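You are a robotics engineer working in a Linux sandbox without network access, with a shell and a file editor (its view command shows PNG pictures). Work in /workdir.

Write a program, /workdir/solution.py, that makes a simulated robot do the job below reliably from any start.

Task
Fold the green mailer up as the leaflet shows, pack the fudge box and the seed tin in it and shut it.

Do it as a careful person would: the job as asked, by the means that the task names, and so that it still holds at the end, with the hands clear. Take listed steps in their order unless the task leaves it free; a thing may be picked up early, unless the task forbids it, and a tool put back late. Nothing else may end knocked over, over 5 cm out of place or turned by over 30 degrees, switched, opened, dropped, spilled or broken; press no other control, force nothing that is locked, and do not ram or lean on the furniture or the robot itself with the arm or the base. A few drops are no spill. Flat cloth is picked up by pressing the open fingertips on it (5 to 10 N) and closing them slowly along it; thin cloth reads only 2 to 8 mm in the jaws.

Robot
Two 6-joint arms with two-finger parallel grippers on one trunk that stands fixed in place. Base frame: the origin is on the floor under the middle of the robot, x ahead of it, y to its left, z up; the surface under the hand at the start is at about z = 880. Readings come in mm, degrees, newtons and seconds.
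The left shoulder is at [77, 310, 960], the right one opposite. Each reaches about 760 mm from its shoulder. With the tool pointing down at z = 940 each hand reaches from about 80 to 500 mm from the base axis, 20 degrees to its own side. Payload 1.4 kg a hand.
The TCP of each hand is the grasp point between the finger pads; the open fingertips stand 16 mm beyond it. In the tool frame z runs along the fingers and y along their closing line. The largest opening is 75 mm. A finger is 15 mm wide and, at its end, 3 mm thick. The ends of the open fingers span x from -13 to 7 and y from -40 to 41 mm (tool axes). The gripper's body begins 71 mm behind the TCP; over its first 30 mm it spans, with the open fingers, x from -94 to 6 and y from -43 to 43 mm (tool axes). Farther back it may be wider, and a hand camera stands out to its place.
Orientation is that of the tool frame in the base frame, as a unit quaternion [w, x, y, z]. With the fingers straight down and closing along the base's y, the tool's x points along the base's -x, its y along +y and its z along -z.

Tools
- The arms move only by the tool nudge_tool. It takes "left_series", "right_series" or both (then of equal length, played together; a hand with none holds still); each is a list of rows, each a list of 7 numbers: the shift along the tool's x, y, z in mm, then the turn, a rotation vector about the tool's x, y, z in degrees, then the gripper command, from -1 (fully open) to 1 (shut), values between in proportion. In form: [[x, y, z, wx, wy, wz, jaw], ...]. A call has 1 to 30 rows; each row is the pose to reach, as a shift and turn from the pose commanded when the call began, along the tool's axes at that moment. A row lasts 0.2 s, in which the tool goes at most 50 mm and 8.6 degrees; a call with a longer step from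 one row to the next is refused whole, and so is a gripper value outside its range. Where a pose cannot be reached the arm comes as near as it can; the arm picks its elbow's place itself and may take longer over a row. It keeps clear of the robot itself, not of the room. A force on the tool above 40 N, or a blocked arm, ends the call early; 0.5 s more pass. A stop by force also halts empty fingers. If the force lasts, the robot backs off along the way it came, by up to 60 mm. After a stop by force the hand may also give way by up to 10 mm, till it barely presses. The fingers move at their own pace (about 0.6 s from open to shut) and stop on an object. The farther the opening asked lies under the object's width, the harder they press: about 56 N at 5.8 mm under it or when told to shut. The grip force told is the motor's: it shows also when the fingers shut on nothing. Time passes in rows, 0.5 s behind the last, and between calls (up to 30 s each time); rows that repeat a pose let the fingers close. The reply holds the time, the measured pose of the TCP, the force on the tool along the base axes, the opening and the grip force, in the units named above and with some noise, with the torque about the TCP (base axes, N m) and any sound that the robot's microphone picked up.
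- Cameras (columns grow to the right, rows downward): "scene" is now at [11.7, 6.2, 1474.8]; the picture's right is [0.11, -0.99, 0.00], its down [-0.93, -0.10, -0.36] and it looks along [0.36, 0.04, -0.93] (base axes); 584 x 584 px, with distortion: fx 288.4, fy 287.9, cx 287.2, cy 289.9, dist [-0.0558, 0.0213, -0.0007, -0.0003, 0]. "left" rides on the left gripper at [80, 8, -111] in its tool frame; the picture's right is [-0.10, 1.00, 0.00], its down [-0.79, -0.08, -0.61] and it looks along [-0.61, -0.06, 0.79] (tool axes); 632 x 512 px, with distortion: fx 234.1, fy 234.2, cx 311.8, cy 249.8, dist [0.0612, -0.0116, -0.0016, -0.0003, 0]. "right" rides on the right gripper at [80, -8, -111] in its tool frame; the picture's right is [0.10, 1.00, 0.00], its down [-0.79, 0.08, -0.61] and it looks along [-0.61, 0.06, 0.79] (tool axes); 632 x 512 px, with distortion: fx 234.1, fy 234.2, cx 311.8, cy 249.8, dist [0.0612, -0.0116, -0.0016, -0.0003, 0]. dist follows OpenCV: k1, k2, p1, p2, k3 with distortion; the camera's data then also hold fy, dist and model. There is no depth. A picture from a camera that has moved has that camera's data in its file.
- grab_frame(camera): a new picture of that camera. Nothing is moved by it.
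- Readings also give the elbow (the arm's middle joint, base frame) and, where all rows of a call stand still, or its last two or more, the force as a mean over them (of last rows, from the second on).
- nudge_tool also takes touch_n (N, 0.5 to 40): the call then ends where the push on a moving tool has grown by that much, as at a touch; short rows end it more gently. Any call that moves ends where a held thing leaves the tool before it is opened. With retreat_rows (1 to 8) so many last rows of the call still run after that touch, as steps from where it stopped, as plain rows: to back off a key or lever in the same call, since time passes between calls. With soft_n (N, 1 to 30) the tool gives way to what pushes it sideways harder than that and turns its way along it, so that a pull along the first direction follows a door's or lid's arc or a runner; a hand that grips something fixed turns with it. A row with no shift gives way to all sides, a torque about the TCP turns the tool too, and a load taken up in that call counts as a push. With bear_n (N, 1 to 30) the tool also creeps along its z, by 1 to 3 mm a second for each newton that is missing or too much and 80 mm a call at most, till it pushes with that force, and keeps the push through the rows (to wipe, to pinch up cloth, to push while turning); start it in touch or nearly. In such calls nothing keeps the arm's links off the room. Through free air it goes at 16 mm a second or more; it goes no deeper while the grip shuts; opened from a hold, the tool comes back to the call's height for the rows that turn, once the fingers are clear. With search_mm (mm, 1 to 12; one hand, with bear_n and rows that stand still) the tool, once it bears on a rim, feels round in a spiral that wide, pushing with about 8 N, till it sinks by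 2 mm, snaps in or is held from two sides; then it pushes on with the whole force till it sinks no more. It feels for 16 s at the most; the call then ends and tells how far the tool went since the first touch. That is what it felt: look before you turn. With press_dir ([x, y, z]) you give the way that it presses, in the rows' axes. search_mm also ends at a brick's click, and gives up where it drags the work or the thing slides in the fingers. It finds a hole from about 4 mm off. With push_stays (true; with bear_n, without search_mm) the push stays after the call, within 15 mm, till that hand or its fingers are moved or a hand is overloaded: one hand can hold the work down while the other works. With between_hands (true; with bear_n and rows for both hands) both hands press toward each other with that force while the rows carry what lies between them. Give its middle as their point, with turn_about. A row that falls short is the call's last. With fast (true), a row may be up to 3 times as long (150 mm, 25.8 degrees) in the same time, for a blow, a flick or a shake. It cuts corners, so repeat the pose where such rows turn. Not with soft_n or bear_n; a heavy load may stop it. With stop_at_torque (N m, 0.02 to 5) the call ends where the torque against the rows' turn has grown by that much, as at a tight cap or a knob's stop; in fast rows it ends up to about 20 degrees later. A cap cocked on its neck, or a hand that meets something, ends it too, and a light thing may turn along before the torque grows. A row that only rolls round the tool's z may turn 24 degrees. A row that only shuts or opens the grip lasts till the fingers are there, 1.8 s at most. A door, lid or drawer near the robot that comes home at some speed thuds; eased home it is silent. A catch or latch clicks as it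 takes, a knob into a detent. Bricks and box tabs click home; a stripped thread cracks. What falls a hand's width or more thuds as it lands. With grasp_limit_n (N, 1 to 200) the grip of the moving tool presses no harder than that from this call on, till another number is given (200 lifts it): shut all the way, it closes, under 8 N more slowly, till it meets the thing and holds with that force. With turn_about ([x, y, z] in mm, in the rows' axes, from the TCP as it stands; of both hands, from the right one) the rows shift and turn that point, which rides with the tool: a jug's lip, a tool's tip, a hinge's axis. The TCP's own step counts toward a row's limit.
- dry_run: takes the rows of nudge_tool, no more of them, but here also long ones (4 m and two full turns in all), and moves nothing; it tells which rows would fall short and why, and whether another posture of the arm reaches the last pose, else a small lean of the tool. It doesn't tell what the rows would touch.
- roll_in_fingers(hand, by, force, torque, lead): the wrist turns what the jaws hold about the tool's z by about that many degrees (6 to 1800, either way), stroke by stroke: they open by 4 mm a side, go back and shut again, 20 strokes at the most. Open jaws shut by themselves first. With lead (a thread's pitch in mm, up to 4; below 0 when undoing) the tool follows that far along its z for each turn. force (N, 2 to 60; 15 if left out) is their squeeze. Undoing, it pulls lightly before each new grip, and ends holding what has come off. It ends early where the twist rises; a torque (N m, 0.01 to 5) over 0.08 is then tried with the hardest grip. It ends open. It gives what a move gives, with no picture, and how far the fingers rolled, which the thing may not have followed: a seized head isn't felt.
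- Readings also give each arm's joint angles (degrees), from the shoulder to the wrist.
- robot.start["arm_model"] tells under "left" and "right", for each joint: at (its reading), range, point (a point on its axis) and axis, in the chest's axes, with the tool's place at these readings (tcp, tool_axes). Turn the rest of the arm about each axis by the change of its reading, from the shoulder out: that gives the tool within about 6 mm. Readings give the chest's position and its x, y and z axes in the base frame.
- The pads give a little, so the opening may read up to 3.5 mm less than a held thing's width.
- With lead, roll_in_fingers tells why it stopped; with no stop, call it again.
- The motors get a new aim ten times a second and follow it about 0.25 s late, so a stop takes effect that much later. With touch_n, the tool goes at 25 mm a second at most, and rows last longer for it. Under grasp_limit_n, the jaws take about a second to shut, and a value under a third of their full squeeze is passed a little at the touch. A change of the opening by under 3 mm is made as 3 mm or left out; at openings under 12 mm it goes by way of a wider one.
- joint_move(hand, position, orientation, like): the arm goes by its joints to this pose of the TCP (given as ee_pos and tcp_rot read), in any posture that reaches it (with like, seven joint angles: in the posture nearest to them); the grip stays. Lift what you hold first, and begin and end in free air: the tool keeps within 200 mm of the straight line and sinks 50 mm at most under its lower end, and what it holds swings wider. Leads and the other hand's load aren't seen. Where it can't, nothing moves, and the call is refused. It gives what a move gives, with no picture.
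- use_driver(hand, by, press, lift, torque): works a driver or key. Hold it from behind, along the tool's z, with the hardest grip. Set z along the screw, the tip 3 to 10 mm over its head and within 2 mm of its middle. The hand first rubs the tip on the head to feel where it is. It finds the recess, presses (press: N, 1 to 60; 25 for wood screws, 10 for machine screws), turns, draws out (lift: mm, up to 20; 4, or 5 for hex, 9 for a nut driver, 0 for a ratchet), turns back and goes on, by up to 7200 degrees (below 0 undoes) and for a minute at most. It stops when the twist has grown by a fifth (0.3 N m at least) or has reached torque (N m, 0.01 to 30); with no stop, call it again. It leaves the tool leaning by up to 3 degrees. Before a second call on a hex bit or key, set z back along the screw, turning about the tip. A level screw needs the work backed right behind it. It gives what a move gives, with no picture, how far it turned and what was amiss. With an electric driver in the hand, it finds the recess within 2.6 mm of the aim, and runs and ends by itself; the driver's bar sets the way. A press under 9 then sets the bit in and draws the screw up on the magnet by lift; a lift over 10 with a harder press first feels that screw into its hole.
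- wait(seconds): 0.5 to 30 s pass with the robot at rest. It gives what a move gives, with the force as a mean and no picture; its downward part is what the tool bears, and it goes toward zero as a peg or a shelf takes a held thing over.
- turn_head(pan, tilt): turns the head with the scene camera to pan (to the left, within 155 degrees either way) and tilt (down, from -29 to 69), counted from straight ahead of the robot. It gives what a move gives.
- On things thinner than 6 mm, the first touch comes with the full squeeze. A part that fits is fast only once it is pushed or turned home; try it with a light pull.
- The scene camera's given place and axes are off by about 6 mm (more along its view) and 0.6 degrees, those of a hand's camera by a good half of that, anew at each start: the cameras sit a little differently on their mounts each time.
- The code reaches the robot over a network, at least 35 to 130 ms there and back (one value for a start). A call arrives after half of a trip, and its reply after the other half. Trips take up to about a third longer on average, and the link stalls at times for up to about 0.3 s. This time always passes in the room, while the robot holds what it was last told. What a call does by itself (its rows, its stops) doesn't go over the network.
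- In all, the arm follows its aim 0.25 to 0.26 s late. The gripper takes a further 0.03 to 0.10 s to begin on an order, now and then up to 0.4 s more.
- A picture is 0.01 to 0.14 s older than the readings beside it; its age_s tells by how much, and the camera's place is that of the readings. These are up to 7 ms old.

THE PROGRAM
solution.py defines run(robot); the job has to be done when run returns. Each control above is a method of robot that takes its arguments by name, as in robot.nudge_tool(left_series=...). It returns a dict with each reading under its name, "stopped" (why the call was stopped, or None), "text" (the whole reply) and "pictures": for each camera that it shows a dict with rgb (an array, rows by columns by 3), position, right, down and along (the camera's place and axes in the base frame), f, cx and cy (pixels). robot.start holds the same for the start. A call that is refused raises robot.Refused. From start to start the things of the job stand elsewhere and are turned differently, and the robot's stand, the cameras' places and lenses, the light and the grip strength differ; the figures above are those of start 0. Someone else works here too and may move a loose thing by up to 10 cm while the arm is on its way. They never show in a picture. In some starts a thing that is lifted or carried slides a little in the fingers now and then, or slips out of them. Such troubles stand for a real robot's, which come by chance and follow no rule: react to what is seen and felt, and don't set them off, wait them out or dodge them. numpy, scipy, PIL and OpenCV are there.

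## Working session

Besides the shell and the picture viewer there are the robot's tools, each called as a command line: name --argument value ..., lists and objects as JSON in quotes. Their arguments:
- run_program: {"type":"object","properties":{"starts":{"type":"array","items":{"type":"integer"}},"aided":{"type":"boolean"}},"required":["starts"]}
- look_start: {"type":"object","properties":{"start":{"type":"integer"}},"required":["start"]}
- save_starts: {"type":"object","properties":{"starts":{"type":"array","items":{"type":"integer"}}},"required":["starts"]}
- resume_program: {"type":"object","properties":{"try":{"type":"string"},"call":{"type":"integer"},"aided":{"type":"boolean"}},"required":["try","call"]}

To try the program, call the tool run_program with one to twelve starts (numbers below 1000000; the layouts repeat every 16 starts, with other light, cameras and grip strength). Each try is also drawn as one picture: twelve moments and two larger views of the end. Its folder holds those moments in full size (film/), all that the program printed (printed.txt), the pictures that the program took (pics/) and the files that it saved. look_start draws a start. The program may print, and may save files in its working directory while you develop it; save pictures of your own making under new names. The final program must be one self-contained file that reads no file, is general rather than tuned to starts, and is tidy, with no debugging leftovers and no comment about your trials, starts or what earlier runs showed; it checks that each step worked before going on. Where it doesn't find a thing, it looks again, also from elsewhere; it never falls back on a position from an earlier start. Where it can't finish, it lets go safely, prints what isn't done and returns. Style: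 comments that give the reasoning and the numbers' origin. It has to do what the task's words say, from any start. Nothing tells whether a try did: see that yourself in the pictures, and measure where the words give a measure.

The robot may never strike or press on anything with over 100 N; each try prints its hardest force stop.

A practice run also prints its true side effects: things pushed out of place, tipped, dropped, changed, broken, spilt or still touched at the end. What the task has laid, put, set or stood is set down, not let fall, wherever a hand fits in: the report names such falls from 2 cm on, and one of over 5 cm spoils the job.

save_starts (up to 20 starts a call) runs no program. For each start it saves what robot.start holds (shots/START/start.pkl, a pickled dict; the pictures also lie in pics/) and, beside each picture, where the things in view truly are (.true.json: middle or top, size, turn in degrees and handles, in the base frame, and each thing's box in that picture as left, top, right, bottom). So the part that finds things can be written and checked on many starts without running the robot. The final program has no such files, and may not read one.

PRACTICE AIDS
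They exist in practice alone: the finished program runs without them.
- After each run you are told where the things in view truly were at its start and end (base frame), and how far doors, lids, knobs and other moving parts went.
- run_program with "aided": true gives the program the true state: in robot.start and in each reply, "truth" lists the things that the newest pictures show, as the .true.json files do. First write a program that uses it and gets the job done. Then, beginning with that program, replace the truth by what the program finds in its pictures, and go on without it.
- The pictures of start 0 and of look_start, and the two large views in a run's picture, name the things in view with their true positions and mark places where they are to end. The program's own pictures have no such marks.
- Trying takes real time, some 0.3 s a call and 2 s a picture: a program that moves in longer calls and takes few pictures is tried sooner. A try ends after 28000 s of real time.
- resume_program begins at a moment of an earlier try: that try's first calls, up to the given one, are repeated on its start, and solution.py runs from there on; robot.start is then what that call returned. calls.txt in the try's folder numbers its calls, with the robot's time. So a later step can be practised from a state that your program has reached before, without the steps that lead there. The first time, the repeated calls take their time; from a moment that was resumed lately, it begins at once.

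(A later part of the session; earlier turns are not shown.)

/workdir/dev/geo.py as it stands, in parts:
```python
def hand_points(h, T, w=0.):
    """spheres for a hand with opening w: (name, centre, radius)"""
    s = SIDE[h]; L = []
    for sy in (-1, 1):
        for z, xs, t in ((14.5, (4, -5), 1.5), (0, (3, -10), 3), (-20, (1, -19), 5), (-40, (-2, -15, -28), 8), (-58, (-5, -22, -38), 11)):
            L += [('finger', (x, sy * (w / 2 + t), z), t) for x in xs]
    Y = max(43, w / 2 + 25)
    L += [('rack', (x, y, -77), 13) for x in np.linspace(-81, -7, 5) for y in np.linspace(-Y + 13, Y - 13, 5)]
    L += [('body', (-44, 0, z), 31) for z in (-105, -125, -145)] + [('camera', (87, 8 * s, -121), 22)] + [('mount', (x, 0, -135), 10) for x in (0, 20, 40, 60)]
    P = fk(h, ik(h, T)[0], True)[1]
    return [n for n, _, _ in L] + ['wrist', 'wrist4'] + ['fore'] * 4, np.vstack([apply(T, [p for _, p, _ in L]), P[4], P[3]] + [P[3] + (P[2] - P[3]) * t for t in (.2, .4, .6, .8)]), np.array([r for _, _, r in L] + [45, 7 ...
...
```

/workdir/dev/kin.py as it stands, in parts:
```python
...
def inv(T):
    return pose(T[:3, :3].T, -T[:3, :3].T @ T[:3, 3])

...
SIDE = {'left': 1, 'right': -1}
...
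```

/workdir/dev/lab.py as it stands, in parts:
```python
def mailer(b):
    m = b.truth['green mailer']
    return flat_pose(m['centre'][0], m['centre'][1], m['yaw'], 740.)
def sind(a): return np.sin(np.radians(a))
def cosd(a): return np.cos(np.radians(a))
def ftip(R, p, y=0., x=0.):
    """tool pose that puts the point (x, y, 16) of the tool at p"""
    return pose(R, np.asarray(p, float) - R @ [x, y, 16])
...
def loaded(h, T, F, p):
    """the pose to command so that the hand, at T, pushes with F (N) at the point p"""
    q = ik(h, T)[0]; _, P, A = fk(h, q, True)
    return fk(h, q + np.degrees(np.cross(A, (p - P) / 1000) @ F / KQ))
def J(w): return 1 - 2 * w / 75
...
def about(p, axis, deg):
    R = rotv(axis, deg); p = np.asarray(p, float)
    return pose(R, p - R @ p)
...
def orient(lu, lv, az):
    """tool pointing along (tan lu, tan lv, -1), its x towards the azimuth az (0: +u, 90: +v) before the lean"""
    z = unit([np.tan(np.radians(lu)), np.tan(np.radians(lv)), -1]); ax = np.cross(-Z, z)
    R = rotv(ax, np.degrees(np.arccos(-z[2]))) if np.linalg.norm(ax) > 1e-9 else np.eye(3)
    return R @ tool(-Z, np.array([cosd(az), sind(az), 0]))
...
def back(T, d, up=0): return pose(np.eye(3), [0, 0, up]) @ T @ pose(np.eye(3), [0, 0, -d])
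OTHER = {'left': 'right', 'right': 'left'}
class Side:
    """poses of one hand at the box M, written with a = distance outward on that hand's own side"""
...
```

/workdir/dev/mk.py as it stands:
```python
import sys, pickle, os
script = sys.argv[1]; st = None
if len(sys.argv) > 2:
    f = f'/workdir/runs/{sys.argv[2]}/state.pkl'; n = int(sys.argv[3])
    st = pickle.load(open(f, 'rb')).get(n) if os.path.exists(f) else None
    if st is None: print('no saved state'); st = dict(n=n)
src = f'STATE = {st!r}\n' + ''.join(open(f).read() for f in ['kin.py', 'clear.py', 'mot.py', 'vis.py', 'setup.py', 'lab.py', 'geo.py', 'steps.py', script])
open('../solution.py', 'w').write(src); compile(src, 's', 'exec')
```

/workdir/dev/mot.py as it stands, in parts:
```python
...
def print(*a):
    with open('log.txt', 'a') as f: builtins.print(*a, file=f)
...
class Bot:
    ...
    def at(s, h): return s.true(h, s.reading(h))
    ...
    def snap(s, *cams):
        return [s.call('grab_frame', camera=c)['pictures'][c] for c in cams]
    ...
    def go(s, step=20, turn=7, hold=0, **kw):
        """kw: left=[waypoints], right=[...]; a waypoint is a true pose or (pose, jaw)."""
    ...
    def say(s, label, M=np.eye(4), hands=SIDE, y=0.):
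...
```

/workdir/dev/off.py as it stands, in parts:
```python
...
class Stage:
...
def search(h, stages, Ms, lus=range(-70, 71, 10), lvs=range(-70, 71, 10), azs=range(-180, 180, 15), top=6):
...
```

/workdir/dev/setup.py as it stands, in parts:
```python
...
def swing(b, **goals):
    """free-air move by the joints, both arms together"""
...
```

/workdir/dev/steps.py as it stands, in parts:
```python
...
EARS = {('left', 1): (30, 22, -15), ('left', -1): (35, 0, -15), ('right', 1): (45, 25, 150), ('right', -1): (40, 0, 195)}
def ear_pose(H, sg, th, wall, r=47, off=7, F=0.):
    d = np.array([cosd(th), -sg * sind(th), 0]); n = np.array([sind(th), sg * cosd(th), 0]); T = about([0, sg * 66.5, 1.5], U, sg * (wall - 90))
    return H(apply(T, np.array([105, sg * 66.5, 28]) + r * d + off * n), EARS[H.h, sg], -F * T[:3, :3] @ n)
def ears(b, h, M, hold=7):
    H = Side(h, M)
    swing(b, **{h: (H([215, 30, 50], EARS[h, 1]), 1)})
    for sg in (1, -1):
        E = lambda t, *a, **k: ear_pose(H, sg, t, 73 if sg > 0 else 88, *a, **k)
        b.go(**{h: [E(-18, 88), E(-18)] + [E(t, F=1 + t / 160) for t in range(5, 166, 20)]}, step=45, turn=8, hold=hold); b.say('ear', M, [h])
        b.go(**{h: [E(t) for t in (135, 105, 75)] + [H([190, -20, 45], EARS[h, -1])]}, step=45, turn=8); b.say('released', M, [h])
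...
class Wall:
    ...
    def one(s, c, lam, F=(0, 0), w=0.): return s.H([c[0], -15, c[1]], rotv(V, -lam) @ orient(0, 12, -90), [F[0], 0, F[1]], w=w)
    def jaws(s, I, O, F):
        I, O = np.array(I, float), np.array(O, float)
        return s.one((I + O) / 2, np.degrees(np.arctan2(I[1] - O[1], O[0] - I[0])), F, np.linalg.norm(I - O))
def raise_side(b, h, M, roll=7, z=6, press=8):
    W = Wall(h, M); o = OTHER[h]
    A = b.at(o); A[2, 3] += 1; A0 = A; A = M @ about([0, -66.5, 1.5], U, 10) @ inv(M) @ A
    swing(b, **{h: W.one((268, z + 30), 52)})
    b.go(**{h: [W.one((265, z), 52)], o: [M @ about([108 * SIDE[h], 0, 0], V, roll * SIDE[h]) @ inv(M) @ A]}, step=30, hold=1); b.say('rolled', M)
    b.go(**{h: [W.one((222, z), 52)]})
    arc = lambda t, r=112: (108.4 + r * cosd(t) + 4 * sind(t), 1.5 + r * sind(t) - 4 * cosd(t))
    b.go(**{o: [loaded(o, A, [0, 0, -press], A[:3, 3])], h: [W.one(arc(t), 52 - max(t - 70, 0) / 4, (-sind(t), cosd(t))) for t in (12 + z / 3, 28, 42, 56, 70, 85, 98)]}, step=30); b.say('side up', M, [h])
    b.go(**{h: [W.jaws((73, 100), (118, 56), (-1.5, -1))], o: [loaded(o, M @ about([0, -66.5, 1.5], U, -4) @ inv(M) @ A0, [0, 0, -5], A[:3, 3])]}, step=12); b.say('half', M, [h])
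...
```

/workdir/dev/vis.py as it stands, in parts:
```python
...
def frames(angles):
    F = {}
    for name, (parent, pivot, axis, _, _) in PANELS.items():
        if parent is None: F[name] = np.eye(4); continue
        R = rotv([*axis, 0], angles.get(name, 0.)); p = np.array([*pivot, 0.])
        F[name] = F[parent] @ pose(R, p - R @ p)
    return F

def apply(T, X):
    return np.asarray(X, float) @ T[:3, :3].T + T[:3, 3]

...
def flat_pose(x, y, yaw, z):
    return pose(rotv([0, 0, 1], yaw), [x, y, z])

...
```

resume_program --try "032_start0" --call 213 --aided true

```text
start 0: the program ran to its end; ended at 311 s after 8 calls; force stops 0; side effects: gift box left back ear is still touched; gift box right inner is still touched; gift box flap is still touched; picture: runs/033_start0/film.png
truly, at the start (base frame, mm): green mailer middle [352.0, 92.0, 741.0], turned -76.0 degrees; fudge box middle [465.0, -228.0, 759.0], turned 94.0 degrees; green mailer inside top [356.0, 93.0, 743.0], turned -76.0 degrees; seed tin middle [565.0, -226.0, 758.0], turned 87.0 degrees; coffee bean beaker middle [390.0, -600.0, 920.0], turned 90.0 degrees; sponge middle [535.0, -505.0, 896.0]; green mailer left inner wall middle [299.0, 298.0, 741.0], turned to 0.0 degrees (shut 90.0, open 0.0); green mailer left wall top middle [308.0, 263.0, 741.0], turned to 0.0 degrees (shut 90.0, open 0.0); green mailer left outer wall middle [317.0, 229.0, 741.0], turned to 0.0 degrees (shut 90.0, open 0.0); green mailer left back ear middle [413.0, 247.0, 741.0], turned to 0.0 degrees (shut 90.0, open 0.0); green mailer left front ear middle [224.0, 198.0, 741.0], turned to -0.0 degrees (shut 90.0, open 0.0); green mailer left lid wing middle [513.0, 259.0,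 741.0], turned to 0.0 degrees (shut 90.0, open 0.0); gift board middle [515.0, -227.0, 744.0], turned 91.0 degrees
truly, at the end (base frame, mm): green mailer middle [390.0, 117.0, 741.0], turned -93.0 degrees; fudge box middle [465.0, -228.0, 759.0], turned 94.0 degrees; green mailer inside top [394.0, 116.0, 743.0], turned -93.0 degrees; seed tin middle [565.0, -226.0, 758.0], turned 87.0 degrees; green mailer right outer wall middle [385.0, 7.0, 774.0], turned to 88.4 degrees (shut 90.0, open 0.0); green mailer right front ear middle [346.0, 13.0, 776.0], turned to 89.3 degrees (shut 90.0, open 0.0); green mailer right inner wall middle [386.0, 25.0, 779.0], turned to 87.6 degrees (shut 90.0, open 0.0); green mailer left back ear middle [433.0, 228.0, 773.0], turned to 73.0 degrees (shut 90.0, open 0.0); green mailer right wall top middle [385.0, 10.0, 808.0], turned to 70.8 degrees (shut 90.0, open 0.0); green mailer left front ear middle [354.0, 231.0, 775.0], turned to 75.6 degrees (shut 90.0, open 0.0); green mailer right back ear middle [422.0, 10.0, 773.0], turned to 89.5 degrees (shut 90.0, open 0.0); green mailer left outer wall middle [396.0, 257.0, 742.0], turned to 0.2 degrees (shut 90.0, open 0.0); green mailer left wall top middle [398.0, 293.0, 742.0], turned to 0.0 degrees (shut 90.0, open 0.0); green mailer left lid wing middle [459.0, 234.0, 873.0], turned to 13.4 degrees (shut 90.0, open 0.0); green mailer left inner wall middle [399.0, 328.0, 742.0], turned to -0.1 degrees (shut 90.0, open 0.0); green mailer front wall middle [320.0, 120.0, 774.0], turned to 84.4 degrees (shut 90.0, open 0.0)
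truly, parts that move: green mailer left inner wall turns from 90 (shut) to 0 (open) degrees: 0 at the start, -0.1 to 0 on the way, -0.1 at the end; green mailer left wall top turns from 90 (shut) to 0 (open) degrees: 0 at the start, -0.1 to 0 on the way, 0 at the end; green mailer left outer wall turns from 90 (shut) to 0 (open) degrees: 0 at the start, 0 to 10.4 on the way, 0.2 at the end; green mailer left back ear turns from 90 (shut) to 0 (open) degrees: 0 at the start, 0 to 74.2 on the way, 73 at the end; green mailer left front ear turns from 90 (shut) to 0 (open) degrees: -0 at the start, -0 to 76 on the way, 75.6 at the end; green mailer left lid wing turns from 90 (shut) to 0 (open) degrees: 0 at the start, 0 to 19 on the way, 13.4 at the end; green mailer right front ear turns from 90 (shut) to 0 (open) degrees: -0.7 at the start, -0.7 to 157.2 on the way, 89.3 at the end; green mailer front wall turns from 90 (shut) to 0 (open) degrees: 84.8 at the start, 77.9 to 91.7 on the way, 84.4 at the end
```

```bash
/workdir/dev/lg
```

```text
/workdir/runs/033_start0
[214 304.3] roll (55, 38) r:[ 82.3 -13.7  32.1] d[ 1.7 -2.  -3.3] F[ 4 -2  3] w57.3 M[390, 116, 741] -93.0 0 FW=86.0 LBE=72.9 LFE=75.6 LLW=13.4 RBE=90.0 RFE=90.0 RIW=18.0 ROW=90.4 RWT=99.2
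[215 305.4] roll (72, 17) r:[ 89.4 -13.6  17.7] d[ 2.1 -1.4 -2.7] F[-1  1  3] w39.4 M[389, 117, 741] -93.0 0 FW=86.1 LBE=73.5 LFE=75.6 LLW=13.4 RBE=89.9 RFE=90.0 RIW=46.5 ROW=90.3 RWT=99.1
[216 306.6] open r:[ 95.  -13.5  12.4] d[ 4.  -1.5 -1.4] F[ 4 -3  3] w29.6 M[389, 118, 741] -93.0 0 FW=86.1 LBE=73.7 LFE=75.6 LLW=13.4 RBE=89.9 RFE=89.9 RIW=59.7 ROW=90.3 RWT=99.0
[217 308.2] squeezed r:[102.8 -14.8  12.8] d[-1.8 -0.2 -1.8] F[0 1 3] w8.3 M[389, 119, 741] -93.0 0 FW=84.7 LBE=74.2 LFE=75.6 LLW=13.4 RBE=89.6 RFE=89.6 RIW=110.5 ROW=90.0 RWT=69.5
    [-0.05, 0.03, 0.09] 55.3
[219 309.4] centred r:[103.7 -14.3  12.8] d[ 1.3 -0.7 -1.8] F[-5  4  6] w8.3 M[389, 119, 742] -93.0 0 FW=84.7 LBE=74.1 LFE=75.6 LLW=13.4 RBE=89.6 RFE=89.6 RIW=110.8 ROW=90.0 RWT=69.2
[220 310.8] opened r:[ 99.8 -13.4  14.6] d[ 0.2 -1.6 -0.6] F[ 1 -1  0] w40.5 M[390, 117, 741] -93.0 0 FW=84.4 LBE=73.0 LFE=75.6 LLW=13.4 RBE=89.5 RFE=89.3 RIW=87.6 ROW=88.4 RWT=70.8
```

```bash
cd /workdir/dev; cat > e28.py <<'E'

def run(robot):
    b = Bot(robot); M = mailer(b); h = 'right'; W = Wall(h, M)
    b.go(**{h: [W.one((105, 11), 0, w=0)]}, hold=1, grasp_limit_n=7); b.say('slack', M, [h]); print('   ', b.r['right_finger_force'])
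    for F in (10, 20):
        b.go(**{h: [W.one((105, 9), 0, (0, -F), w=0)]}, step=6, hold=1); b.say(f'press {F}', M, [h])
    b.go(**{h: [W.one((105, 9), 0, w=0)]}, step=8, grasp_limit_n=200); b.say('eased', M, [h])
    b.go(**{h: [W.one((104, 11), 0, w=40)]}, hold=3); b.say('opened', M, [h]); b.snap(h)
E
python3 mk.py e28.py 033_start0 219
```

```text
(no output)
```

resume_program --try "033_start0" --call 219 --aided true

```text
start 0: the program ran to its end; ended at 316 s after 6 calls; force stops 0; side effects: gift box left back ear is still touched; gift box flap is still touched; picture: runs/034_start0/film.png
truly, at the start (base frame, mm): green mailer middle [352.0, 92.0, 741.0], turned -76.0 degrees; fudge box middle [465.0, -228.0, 759.0], turned 94.0 degrees; green mailer inside top [356.0, 93.0, 743.0], turned -76.0 degrees; seed tin middle [565.0, -226.0, 758.0], turned 87.0 degrees; coffee bean beaker middle [390.0, -600.0, 920.0], turned 90.0 degrees; sponge middle [535.0, -505.0, 896.0]; green mailer left inner wall middle [299.0, 298.0, 741.0], turned to 0.0 degrees (shut 90.0, open 0.0); green mailer left wall top middle [308.0, 263.0, 741.0], turned to 0.0 degrees (shut 90.0, open 0.0); green mailer left outer wall middle [317.0, 229.0, 741.0], turned to 0.0 degrees (shut 90.0, open 0.0); green mailer left back ear middle [413.0, 247.0, 741.0], turned to 0.0 degrees (shut 90.0, open 0.0); green mailer left front ear middle [224.0, 198.0, 741.0], turned to -0.0 degrees (shut 90.0, open 0.0); green mailer left lid wing middle [513.0, 259.0, 741.0], turned to 0.0 degrees (shut 90.0, open 0.0); gift board middle [515.0, -227.0, 744.0], turned 91.0 degrees
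truly, at the end (base frame, mm): green mailer middle [390.0, 114.0, 742.0], turned -92.0 degrees; fudge box middle [465.0, -228.0, 759.0], turned 94.0 degrees; green mailer inside top [394.0, 114.0, 743.0], turned -92.0 degrees; seed tin middle [565.0, -226.0, 758.0], turned 87.0 degrees; green mailer right front ear middle [349.0, 10.0, 774.0], turned to 89.6 degrees (shut 90.0, open 0.0); green mailer right inner wall middle [387.0, 13.0, 776.0], turned to 99.0 degrees (shut 90.0, open 0.0); green mailer right outer wall middle [387.0, 6.0, 774.0], turned to 89.6 degrees (shut 90.0, open 0.0); green mailer left back ear middle [432.0, 227.0, 773.0], turned to 72.0 degrees (shut 90.0, open 0.0); green mailer right wall top middle [387.0, 9.0, 807.0], turned to 80.3 degrees (shut 90.0, open 0.0); green mailer left front ear middle [356.0, 228.0, 774.0], turned to 75.6 degrees (shut 90.0, open 0.0); green mailer left outer wall middle [395.0, 255.0, 742.0], turned to 0.7 degrees (shut 90.0, open 0.0); green mailer right back ear middle [423.0, 8.0, 773.0], turned to 89.6 degrees (shut 90.0, open 0.0); green mailer left wall top middle [396.0, 291.0, 743.0], turned to 0.0 degrees (shut 90.0, open 0.0); green mailer left lid wing middle [457.0, 233.0, 873.0], turned to 13.4 degrees (shut 90.0, open 0.0); green mailer left inner wall middle [398.0, 326.0, 743.0], turned to -0.1 degrees (shut 90.0, open 0.0); green mailer front wall middle [323.0, 117.0, 774.0], turned to 87.7 degrees (shut 90.0, open 0.0)
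truly, parts that move: green mailer left inner wall turns from 90 (shut) to 0 (open) degrees: 0 at the start, -0.1 to 0 on the way, -0.1 at the end; green mailer left wall top turns from 90 (shut) to 0 (open) degrees: 0 at the start, 0 to 0 on the way, 0 at the end; green mailer left outer wall turns from 90 (shut) to 0 (open) degrees: 0 at the start, 0 to 0.7 on the way, 0.7 at the end; green mailer left back ear turns from 90 (shut) to 0 (open) degrees: 0 at the start, 0 to 74.2 on the way, 72 at the end; green mailer left front ear turns from 90 (shut) to 0 (open) degrees: -0 at the start, -0 to 75.6 on the way, 75.6 at the end; green mailer left lid wing turns from 90 (shut) to 0 (open) degrees: 0 at the start, 0 to 13.4 on the way, 13.4 at the end; green mailer right wall top turns from 90 (shut) to 0 (open) degrees: 84.1 at the start, 69.2 to 99.2 on the way, 80.3 at the end; green mailer right inner wall turns from 90 (shut) to 0 (open) degrees: 14.6 at the start, 14.6 to 110.8 on the way, 99 at the end
```

```bash
/workdir/dev/lg
```

```text
/workdir/runs/034_start0
[220 310.4] slack r:[105.7 -14.3  12.7] d[-0.7 -0.7 -1.7] F[ 3 -3  3] w9.2 M[389, 119, 741] -93.0 0 FW=84.7 LBE=74.1 LFE=75.6 LLW=13.4 RBE=89.6 RFE=89.6 RIW=110.3 ROW=90.0 RWT=69.8
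    9.9
   >> ['heard: click, click']
[221 312.3] press 10 r:[107.2 -14.6   6.2] d[ 4.3 -5.5 -5.1] F[1 1 7] w9.4 M[389, 118, 741] -93.0 0 FW=87.6 LBE=74.0 LFE=75.6 LLW=13.4 RBE=89.6 RFE=89.6 RIW=99.7 ROW=89.7 RWT=80.6
[222 313.5] press 20 r:[108.8 -16.8  -0.5] d[ 9.4 -8.6 -6.2] F[ 0  1 10] w9.4 M[389, 118, 741] -93.0 0 FW=87.7 LBE=73.8 LFE=75.6 LLW=13.4 RBE=89.6 RFE=89.6 RIW=99.5 ROW=89.7 RWT=80.8
[223 314.7] eased r:[107.9 -15.6   5.2] d[-2.9  0.6  3.8] F[-2  2 -4] w8.3 M[388, 116, 743] -93.0 1 FW=87.7 LBE=73.8 LFE=75.6 LLW=13.4 RBE=89.6 RFE=89.6 RIW=99.9 ROW=89.9 RWT=80.5
[224 316.1] opened r:[106.6 -15.8   8.5] d[-2.6  0.8  2.5] F[ 0  0 -1] w40.5 M[390, 114, 742] -92.0 0 FW=87.7 LBE=72.0 LFE=75.6 LLW=13.4 RBE=89.6 RFE=89.6 RIW=99.0 ROW=89.6 RWT=80.3
```

```bash
cd /workdir/dev; python3 - <<'E'
s=open('steps.py').read()
s=s.replace("def ear_pose(H, sg, th, wall, r=47,","def ear_pose(H, sg, th, wall, r=50,").replace("np.array([105, sg * 66.5, 28])","np.array([105, sg * 66.5, 20])")
s=s.replace("def ears(b, h, M, hold=7):","def ears(b, h, M, hold=7, bw=73):").replace("73 if sg > 0 else 88","bw if sg > 0 else 88")
a=s.index('def raise_side')
s=s[:a]+'''def raise_side(b, h, M, roll=7, z=6, press=8, lean=10):
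    W = Wall(h, M); o = OTHER[h]
    A = b.at(o); A[2, 3] += 1; A0 = A; A = M @ about([0, -66.5, 1.5], U, lean) @ inv(M) @ A
    swing(b, **{h: W.one((268, z + 30), 52)})
    b.go(**{h: [W.one((265, z), 52)], o: [M @ about([108 * SIDE[h], 0, 0], V, roll * SIDE[h]) @ inv(M) @ A]}, step=30, hold=1); b.say('rolled', M)
    b.go(**{h: [W.one((222, z), 52)]})
    arc = lambda t, r=112: (108.4 + r * cosd(t) + 4 * sind(t), 1.5 + r * sind(t) - 4 * cosd(t))
    b.go(**{o: [loaded(o, A, [0, 0, -press], A[:3, 3])], h: [W.one(arc(t), 52 - max(t - 70, 0) / 4, (-sind(t), cosd(t))) for t in (12 + z / 3, 28, 42, 56, 70, 85, 98)]}, step=30); b.say('side up', M, [h])
    b.go(**{h: [W.jaws((73, 100), (118, 56), (-1.5, -1))], o: [loaded(o, M @ about([0, -66.5, 1.5], U, -0.4 * lean) @ inv(M) @ A0, [0, 0, -5], A[:3, 3])]}, step=12); b.say('half', M, [h])
def roll_over(b, h, M):
    W = Wall(h, M)
    b.go(**{h: [W.jaws(I, O, F) for I, O, F in (((58, 76), (111, 43), (0, -2)), ((55, 58), (111, 33), (0, -2)))]}, step=16); b.say('over', M, [h])
    b.go(**{h: [W.jaws(I, O, F) for I, O, F in (((57, 38), (111, 22), (0, -1)), ((72, 17), (111, 13), (0, 0)))] + [W.one((99, 10), -2, w=30)]}, step=16, hold=1); b.say('down', M, [h])
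    b.go(**{h: [W.one((102, 10), 0, w=0)]}, hold=3); b.say('squeezed', M, [h])
    b.go(**{h: [W.one((105, 11), 0, w=0)] * 2 + [W.one((105, 9), 0, (0, -11), w=0)]}, step=6, hold=1, grasp_limit_n=7); b.say('pressed', M, [h])
    b.go(**{h: [W.one((105, 8), 0, w=30), W.one((105, 25), 0, w=30)]}, step=10, hold=1, grasp_limit_n=200); b.say('opened', M, [h])
'''
open('steps.py','w').write(s)
E
cat > e29.py <<'E'

def run(robot):
    b = Bot(robot); M = mailer(b); W = Wall('right', M); A = b.at('left')
    b.go(right=[W.one((105, 25), 0, w=40), W.one((105, 25), 0, w=0)], left=[(A, J(35))] * 3 + [back(A, 50)], hold=1, step=25); b.say('holding', M)
    b.go(right=[W.one((105, 25), 0, (0, -6), w=0)], left=[Side('left', M)([190, 0, 90], (25, 25, -60))], step=40); M = mailer(b)
    ears(b, 'left', M, bw=86); M = mailer(b)
    raise_side(b, 'left', M, 8, 6, 8, 0)
    if b.ang['left outer wall'] < 60: return
    roll_over(b, 'left', mailer(b)); b.snap('scene'); b.say('seen', M, [])
E
python3 mk.py e29.py 034_start0 224
```

```text
(no output)
```

resume_program --try "034_start0" --call 224 --aided true

```text
start 0: the program ran to its end; ended at 350 s after 18 calls; force stops 0; side effects: gift box right side is still touched; gift box right inner is still touched; gift box left dust is still touched; picture: runs/035_start0/film.png
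truly, at the start (base frame, mm): green mailer middle [352.0, 92.0, 741.0], turned -76.0 degrees; fudge box middle [465.0, -228.0, 759.0], turned 94.0 degrees; green mailer inside top [356.0, 93.0, 743.0], turned -76.0 degrees; seed tin middle [565.0, -226.0, 758.0], turned 87.0 degrees; coffee bean beaker middle [390.0, -600.0, 920.0], turned 90.0 degrees; sponge middle [535.0, -505.0, 896.0]; green mailer left inner wall middle [299.0, 298.0, 741.0], turned to 0.0 degrees (shut 90.0, open 0.0); green mailer left wall top middle [308.0, 263.0, 741.0], turned to 0.0 degrees (shut 90.0, open 0.0); green mailer left outer wall middle [317.0, 229.0, 741.0], turned to 0.0 degrees (shut 90.0, open 0.0); green mailer left back ear middle [413.0, 247.0, 741.0], turned to 0.0 degrees (shut 90.0, open 0.0); green mailer left front ear middle [224.0, 198.0, 741.0], turned to -0.0 degrees (shut 90.0, open 0.0); green mailer left lid wing middle [513.0, 259.0, 741.0], turned to 0.0 degrees (shut 90.0, open 0.0); gift board middle [515.0, -227.0, 744.0], turned 91.0 degrees
truly, at the end (base frame, mm): green mailer middle [396.0, 101.0, 741.0], turned -94.0 degrees; fudge box middle [465.0, -228.0, 759.0], turned 94.0 degrees; green mailer inside top [400.0, 101.0, 743.0], turned -94.0 degrees; seed tin middle [565.0, -226.0, 758.0], turned 87.0 degrees; green mailer left front ear middle [367.0, 209.0, 774.0], turned to 89.6 degrees (shut 90.0, open 0.0); green mailer right front ear middle [351.0, -1.0, 774.0], turned to 89.9 degrees (shut 90.0, open 0.0); green mailer right inner wall middle [388.0, 0.0, 775.0], turned to 97.9 degrees (shut 90.0, open 0.0); green mailer right outer wall middle [388.0, -7.0, 774.0], turned to 90.4 degrees (shut 90.0, open 0.0); green mailer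 left inner wall middle [404.0, 202.0, 776.0], turned to 99.6 degrees (shut 90.0, open 0.0); green mailer left outer wall middle [404.0, 209.0, 774.0], turned to 89.7 degrees (shut 90.0, open 0.0); green mailer right wall top middle [388.0, -3.0, 807.0], turned to 82.6 degrees (shut 90.0, open 0.0); green mailer left wall top middle [404.0, 206.0, 807.0], turned to 79.6 degrees (shut 90.0, open 0.0); green mailer right back ear middle [425.0, -6.0, 773.0], turned to 89.9 degrees (shut 90.0, open 0.0); green mailer left back ear middle [441.0, 203.0, 773.0], turned to 89.6 degrees (shut 90.0, open 0.0); green mailer front wall middle [329.0, 106.0, 774.0], turned to 87.9 degrees (shut 90.0, open 0.0); green mailer right lid wing middle [460.0, -25.0, 873.0], turned to 1.2 degrees (shut 90.0, open 0.0)
truly, parts that move: green mailer left inner wall turns from 90 (shut) to 0 (open) degrees: 0 at the start, -9.8 to 108.7 on the way, 99.6 at the end; green mailer left wall top turns from 90 (shut) to 0 (open) degrees: 0 at the start, -7.9 to 99.1 on the way, 79.6 at the end; green mailer left outer wall turns from 90 (shut) to 0 (open) degrees: 0 at the start, 0 to 90.4 on the way, 89.7 at the end; green mailer left back ear turns from 90 (shut) to 0 (open) degrees: 0 at the start, 0 to 154.6 on the way, 89.6 at the end; green mailer left front ear turns from 90 (shut) to 0 (open) degrees: -0 at the start, -0 to 159.8 on the way, 89.6 at the end; green mailer left lid wing turns from 90 (shut) to 0 (open) degrees: 0 at the start, 0 to 157.6 on the way, 152.8 at the end; green mailer right outer wall turns from 90 (shut) to 0 (open) degrees: 90 at the start, 89.6 to 90.4 on the way, 90.4 at the end; green mailer right inner wall turns from 90 (shut) to 0 (open) degrees: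 110.8 at the start, 97 to 110.8 on the way, 97.9 at the end
```

```bash
/workdir/dev/lg
```

```text
/workdir/runs/035_start0
[225 318.3] holding l:[-129.6   -8.2   78.7] d[-0.4 -0.8  2.3] F[ 1  3 -1] w35.0 r:[107.1 -14.   24.3] d[-2.1 -1.   0.7] F[ 1 -2  0] w8.7 M[393, 112, 743] -93.0 1 FW=87.8 LBE=70.3 LFE=75.5 LLW=13.3 RBE=89.6 RFE=89.6 RIW=99.6 ROW=89.7 RWT=80.7
[228 326.6] ear l:[-58.   49.9  22.4] d[-0.9  4.3  1.5] F[-1 -3  2] w0.0 M[397, 109, 742] -94.0 0 BW=90.1 FW=87.8 LBE=154.6 LFE=76.0 LLW=12.1 RBE=89.7 RFE=89.7 RIW=99.6 ROW=90.1 RWT=80.8
[229 328.4] released l:[-189.5  -19.3   43.4] d[-0.5 -0.7  1.6] F[ 1 -3  1] w0.0 M[397, 109, 742] -94.0 0 FW=87.8 LBE=83.5 LFE=59.5 RBE=89.7 RFE=89.7 RIW=99.6 ROW=90.1 RWT=80.8
[230 332.9] ear l:[-59.3 -48.8  17.7] d[ 1.7 -5.1  2.9] F[-3  3 -1] w0.0 M[391, 107, 742] -92.0 0 BW=90.1 FW=87.8 LBE=83.4 LFE=159.8 RBE=89.9 RFE=89.9 RIW=99.4 ROW=90.4 RWT=81.0
[231 334.5] released l:[-188.4  -20.    44.4] d[-1.6 -0.   0.6] F[ 3 -3  2] w0.0 M[392, 107, 742] -92.0 0 FW=87.8 LBE=83.4 LFE=87.1 RBE=89.8 RFE=89.9 RIW=99.5 ROW=90.3 RWT=80.8
[233 337.5] rolled l:[-265.4  -15.7    4. ] d[0.4 0.7 2. ] F[0 0 1] w0.0 r:[108.9 -16.7  23.3] d[-1.6 -1.1  0.5] F[-2  4  2] w8.7 M[394, 105, 754] -93.0 6 BW=90.0 FW=87.8 L=-2.2 RBE=89.6 RFE=89.6 RIW=99.8 ROW=89.7 RWT=80.6
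[235 340.7] side up l:[-115.4  -10.2   96.3] d[20.2 -5.4 17.7] F[-10   3  -3] w0.0 M[394, 94, 742] -93.0 0 FW=87.9 LBE=89.2 LFE=89.1 LIW=-9.8 LLW=41.4 LOW=84.4 LWT=-7.9 RBE=89.9 RFE=90.0 RIW=98.0 ROW=90.4 RWT=82.4
[236 341.9] half l:[-100.7  -11.7   74.8] d[ 6.5 -4.4  3.4] F[-8  1  4] w62.9 M[394, 93, 742] -93.0 0 FW=87.9 LBE=90.1 LFE=90.1 LIW=10.9 LLW=157.6 LOW=90.4 LWT=22.3 RBE=90.0 RFE=90.0 RIW=97.0 ROW=90.4 RWT=83.5
[237 343.8] over l:[-87.1 -17.   43.6] d[ 1.9  0.6 -0.1] F[-3 -1  2] w60.2 M[393, 98, 741] -93.0 0 FW=87.9 LBE=90.0 LFE=90.0 LIW=11.1 LLW=152.8 LOW=90.4 LWT=92.6 RBE=89.9 RFE=90.0 RIW=97.5 ROW=90.4 RWT=82.9
   near l 7 rack/wing L:-9@6
[238 345.8] down l:[-100.9  -17.1   10.9] d[ 1.9  2.1 -0.9] F[-2 -4  6] w30.3 M[394, 99, 741] -94.0 0 BW=89.3 FW=87.9 LBE=89.7 LFE=89.7 LIW=60.5 LOW=90.1 LWT=99.1 RBE=89.9 RFE=90.0 RIW=97.6 ROW=90.4 RWT=82.9
   near l 4 rack/wing L:-3@3
[239 347.2] squeezed l:[-110.   -17.1   11.2] d[ 8.   2.1 -1.2] F[-3  1  8] w8.7 M[394, 98, 741] -94.0 0 FW=87.9 LBE=89.9 LFE=89.9 LIW=108.7 LOW=90.3 LWT=71.5 RBE=89.9 RFE=90.0 RIW=97.5 ROW=90.4 RWT=83.0
   near l 5 rack/wing L:-1@1
   >> ['heard: click, click']
[240 348.9] pressed l:[-110.3  -17.9    8.4] d[ 3.1 -5.3 -4.7] F[-2 -1 13] w9.4 M[394, 98, 742] -94.0 0 FW=87.9 LBE=90.0 LFE=90.0 LIW=100.6 LOW=90.4 LWT=79.7 RBE=89.9 RFE=90.0 RIW=97.5 ROW=90.4 RWT=83.0
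   near l 4 rack/wing L:-1@1
[241 350.2] opened l:[-108.4  -21.    21.4] d[3.4 6.  3.6] F[-1 -2 -3] w30.3 M[396, 101, 741] -94.0 0 FW=87.9 LBE=89.6 LFE=89.6 LIW=99.6 LOW=89.7 LWT=79.6 RBE=89.9 RFE=89.9 RIW=97.9 ROW=90.4 RWT=82.6
[242 350.2] seen M[396, 101, 741] -94.0 0 FW=87.9 LBE=89.6 LFE=89.6 LIW=99.6 LOW=89.7 LWT=79.6 RBE=89.9 RFE=89.9 RIW=97.9 ROW=90.4 RWT=82.6
```

```bash
cd /workdir/dev; python3 - <<'E'
s=open('geo.py').read()
s=s.replace("""    L += [('rack', (x, y, -77), 13) for x in np.linspace(-81, -7, 5) for y in np.linspace(-Y + 13, Y - 13, 5)]
""","""    L += [('rack', (x, y, -83), 13) for x in np.linspace(-81, -7, 5) for y in np.linspace(-Y + 13, Y - 13, 5)]
    L += [('rack', (x, y, z), 5) for x in (-89, -66, -44, -22, 1) for y in (-Y + 5, 0, Y - 5) for z in (-76, -96)]
""")
open('geo.py','w').write(s)
E
cat > p9.py <<'E'
exec(open('off.py').read()); exec(open('steps.py').read())
Ms=[flat_pose(400,70,-90,740),flat_pose(400,110,-90,740)]
BOX={'front':88,'back':89}
for c in 'LR': BOX.update({'front ear '+c:90,'back ear '+c:90,'outer '+c:90,'top '+c:82,'inner '+c:98})
def onlid(a,s,d,lid=0): return apply(frames({'back':90,'lid':lid})['lid'],[a,131.5+s,d])+[0,0,1.45]
def fork(h,ang,S=62,other=None):
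    s=-SIDE[h]; c='L' if h=='left' else 'R'; out=[]
    for a,d,th,w in ((140,-45,0,62),(130,-10,35,62),(100,8,90,62),(68,8,135,62),(68,0,178,8)):
        out.append(Stage(onlid(s*a,S,d),{**BOX,**ang,'wing '+c:th},('wing '+c,'lid'),w=float(w),other=other,cond=lambda R: 60-abs(R[0,1])*100-abs(R[2,1])*200))
    return out
if __name__=='__main__':
  lus=lambda h:[SIDE[h]*x for x in range(35,81,5)]
  for h in SIDE:
    for fl in (0,78):
        print('fork',h,fl); search(h,fork(h,{'flap':fl}),Ms,lus(h),range(-30,61,10),[-180,-170,-160,-20,-10,0,10,20,160,170],top=3)
    print('flat pinch',h); c='L' if h=='left' else 'R'
    search(h,[Stage(onlid(-SIDE[h]*85,62,0),{**BOX,'flap':f},('wing '+c,'lid'),w=w,cond=lambda R: 60-abs(R[0,1])*100-abs(R[2,1])*200) for f,w in ((0,40.),(90,5.),(140,5.))],Ms,lus(h),range(-30,61,10),[-180,0],top=3)
E
python3 p9.py
```

```text
fork left 0
(34, 55, 10, 0) joint:34@0 finger:40@4 cond:34@0 camera:36@4
(32, 50, 10, 0) joint:36@3 finger:35@4 cond:32@0 camera:31@4
(28, 45, 10, 0) joint:34@3 rack:31@3 finger:30@4 cond:30@0 camera:27@4
fork left 78
(34, 55, 10, 0) joint:34@0 rack:39@4 finger:39@4 cond:34@0
(32, 50, 10, 0) joint:36@3 rack:35@4 finger:34@4 cond:32@0
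(29, 45, 10, 0) joint:34@3 rack:30@4 finger:29@4 cond:30@0
flat pinch left
(16, 75, 30, 0) joint:19@0 rack:16@0 cond:19@0
(16, 75, 20, 0) joint:19@0 rack:16@0
(15, 75, 10, 0) joint:20@0 rack:15@0
fork right 0
(31, -75, 30, -10) joint:31@0 rack:37@4 finger:33@4 cond:40@0
(31, -80, 50, -10) joint:30@0 finger:38@4 cond:33@0
(30, -75, 40, -10) joint:36@0 rack:38@4 finger:32@4 cond:30@0
fork right 78
(31, -75, 30, -10) joint:31@0 rack:38@4 finger:32@4 cond:40@0
(31, -80, 50, -10) joint:30@0 finger:37@4 cond:33@0 rack:42@4
(30, -75, 40, -10) joint:36@0 rack:36@4 finger:31@4 cond:30@0
flat pinch right
(12, -80, 40, 0) rack:11@0 cond:19@0
(12, -80, 30, 0) rack:11@0
(12, -80, 20, 0) rack:12@0
```

```bash
cd /workdir/dev; cat > p10.py <<'E'
exec(open('p9.py').read().split("if __name__")[0])
def onflap(u,lid,flap,d,off): return apply(frames({'back':89,'lid':lid,'flap':flap})['flap'],[u,261.5+d,-off])+[0,0,1.45]
Wg={'wing L':97,'wing R':97}
rf=ftip(orient(-75,30,-10),onlid(68,62,0))
print('flap pinch L'); search('left',[Stage(onflap(-60,0,0,25,0),BOX,('flap','lid'),w=w,other=rf,cond=lambda R: 60-abs(R[0,1])*100-abs(R[2,1])*200) for w in (45.,5.)],Ms,range(10,71,5),range(-10,21,5),[0,180],top=4)
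print('flap arc L'); search('left',[Stage(onflap(-45,0,f,42,7),{**BOX,'wing R':178,'flap':max(f,0)},('flap',),other=rf) for f in (-25,0,45,90,145)],Ms,range(10,71,5),range(-20,31,10),range(-180,180,15),top=4)
for h in SIDE:
    print('backstop',h); r=search(h,[Stage([0,73,35],{**BOX,**Wg,'flap':80,'lid':l},('back',)) for l in (0,70)],Ms,range(-60,61,10),range(-60,1,10),range(-180,180,15),top=3)
    o=OTHER[h]; B=ftip(orient(*r[0][1:]),[0,73,35])
    print('push',o); search(o,[Stage(onflap(0,l,f,33,6),{**BOX,**Wg,'flap':f,'lid':l},('flap',),other=B) for l,f in ((0,80),(30,95),(55,108),(70,108))]+[Stage([0,-45,70],{**BOX,'wing L':90,'wing R':90,'flap':90,'lid':90},('lid','flap','front'),other=B)],Ms,range(-60,61,10),range(0,61,10),range(-180,180,15),top=4)
E
python3 p10.py
```

```text
flap pinch L
(38, 50, 5, 0) joint:37@0 rack:48@0 finger:42@1 cond:46@0
(37, 60, 10, 180) joint:42@0 finger:46@1 cond:37@0
(37, 55, 5, 0) joint:37@0 rack:39@0 finger:38@1 cond:47@0
(36, 45, 5, 0) joint:35@0 finger:44@1 cond:45@0
flap arc L
(32, 55, 30, -165) rack:38@4 finger:31@4
(32, 50, 30, -165) rack:40@0 finger:31@4
(32, 45, 30, -165) rack:41@0 finger:31@4
(32, 45, 30, -180) rack:41@0 finger:31@4
backstop left
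(14, 50, -20, -105) joint:20@0 rack:13@0 finger:13@1 camera:23@1
(12, 60, -20, -90) rack:11@0 finger:14@1
(9, 60, -20, -105) rack:9@0 finger:13@1
push right
(20, -30, 40, 0) finger:19@3 arm:21@0 plate:28@3
(20, -30, 30, 15) finger:19@3 arm:29@0
(20, -30, 30, 0) finger:19@3 arm:26@0
(19, -30, 40, -30) finger:18@3 arm:22@0 plate:28@3
backstop right
(12, -60, -20, -90) joint:14@0 rack:11@0 finger:14@1
(9, -60, -20, -75) joint:13@0 rack:9@0 finger:13@1
(5, -60, -10, -90) rack:5@0 finger:11@1
push left
(21, 20, 30, 165) finger:21@3
(21, 10, 40, -180) finger:20@3 plate:23@3
(21, 10, 30, 165) finger:21@3
(21, 10, 30, -180) finger:20@3
```

```bash
cd /workdir; ls; ls dev; wc -l dev/*.py; nproc; free -g
```

```text
dev
pics
runs
shots
solution.py
start0
v
camlib.py
clear.py
e1.py
e10.py
e11.py
e12.py
e13.py
e14.py
e15.py
e16.py
e17.py
e18.py
e19.py
e2.py
e20.py
e21.py
e22.py
e23.py
e24.py
e25.py
e26.py
e27.py
e28.py
e29.py
e3.py
e4.py
e5.py
e6.py
e7.py
e8.py
e9.py
fing.py
fit0.pkl
fit0.py
fit1.py
fviews.pkl
geo.py
kin.py
lab.py
lg
mk.py
mont.py
mot.py
off.py
p1.py
p10.py
p2.py
p3.py
p4.py
p5.py
p6.py
p7.py
p8.py
p9.py
plan_views.py
probe1.py
probe2.py
setup.py
steps.py
stiff.py
t1.py
t2.py
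t3.py
tips.py
vis.py
    26 dev/camlib.py
    19 dev/clear.py
    27 dev/e1.py
    20 dev/e10.py
    21 dev/e11.py
    13 dev/e12.py
    29 dev/e13.py
    15 dev/e14.py
    22 dev/e15.py
    20 dev/e16.py
    13 dev/e17.py
    11 dev/e18.py
    10 dev/e19.py
    26 dev/e2.py
    17 dev/e20.py
    36 dev/e21.py
    11 dev/e22.py
    24 dev/e23.py
    15 dev/e24.py
    13 dev/e25.py
    13 dev/e26.py
    12 dev/e27.py
     8 dev/e28.py
     9 dev/e29.py
    20 dev/e3.py
    26 dev/e4.py
    19 dev/e5.py
    17 dev/e6.py
    16 dev/e7.py
    16 dev/e8.py
    25 dev/e9.py
    28 dev/fing.py
    67 dev/fit0.py
    36 dev/fit1.py
    44 dev/geo.py
    66 dev/kin.py
    50 dev/lab.py
     8 dev/mk.py
    12 dev/mont.py
   107 dev/mot.py
    83 dev/off.py
     9 dev/p1.py
    10 dev/p10.py
    18 dev/p2.py
     8 dev/p3.py
     4 dev/p4.py
     7 dev/p5.py
    11 dev/p6.py
    11 dev/p7.py
    17 dev/p8.py
    17 dev/p9.py
    44 dev/plan_views.py
    33 dev/probe1.py
    46 dev/probe2.py
    53 dev/setup.py
    43 dev/steps.py
    17 dev/stiff.py
    12 dev/t1.py
    19 dev/t2.py
    17 dev/t3.py
    22 dev/tips.py
   181 dev/vis.py
  1669 total
2
               total        used        free      shared  buff/cache   available
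Mem:               3           0           3           0           0           3
Swap:              0           0           0
```

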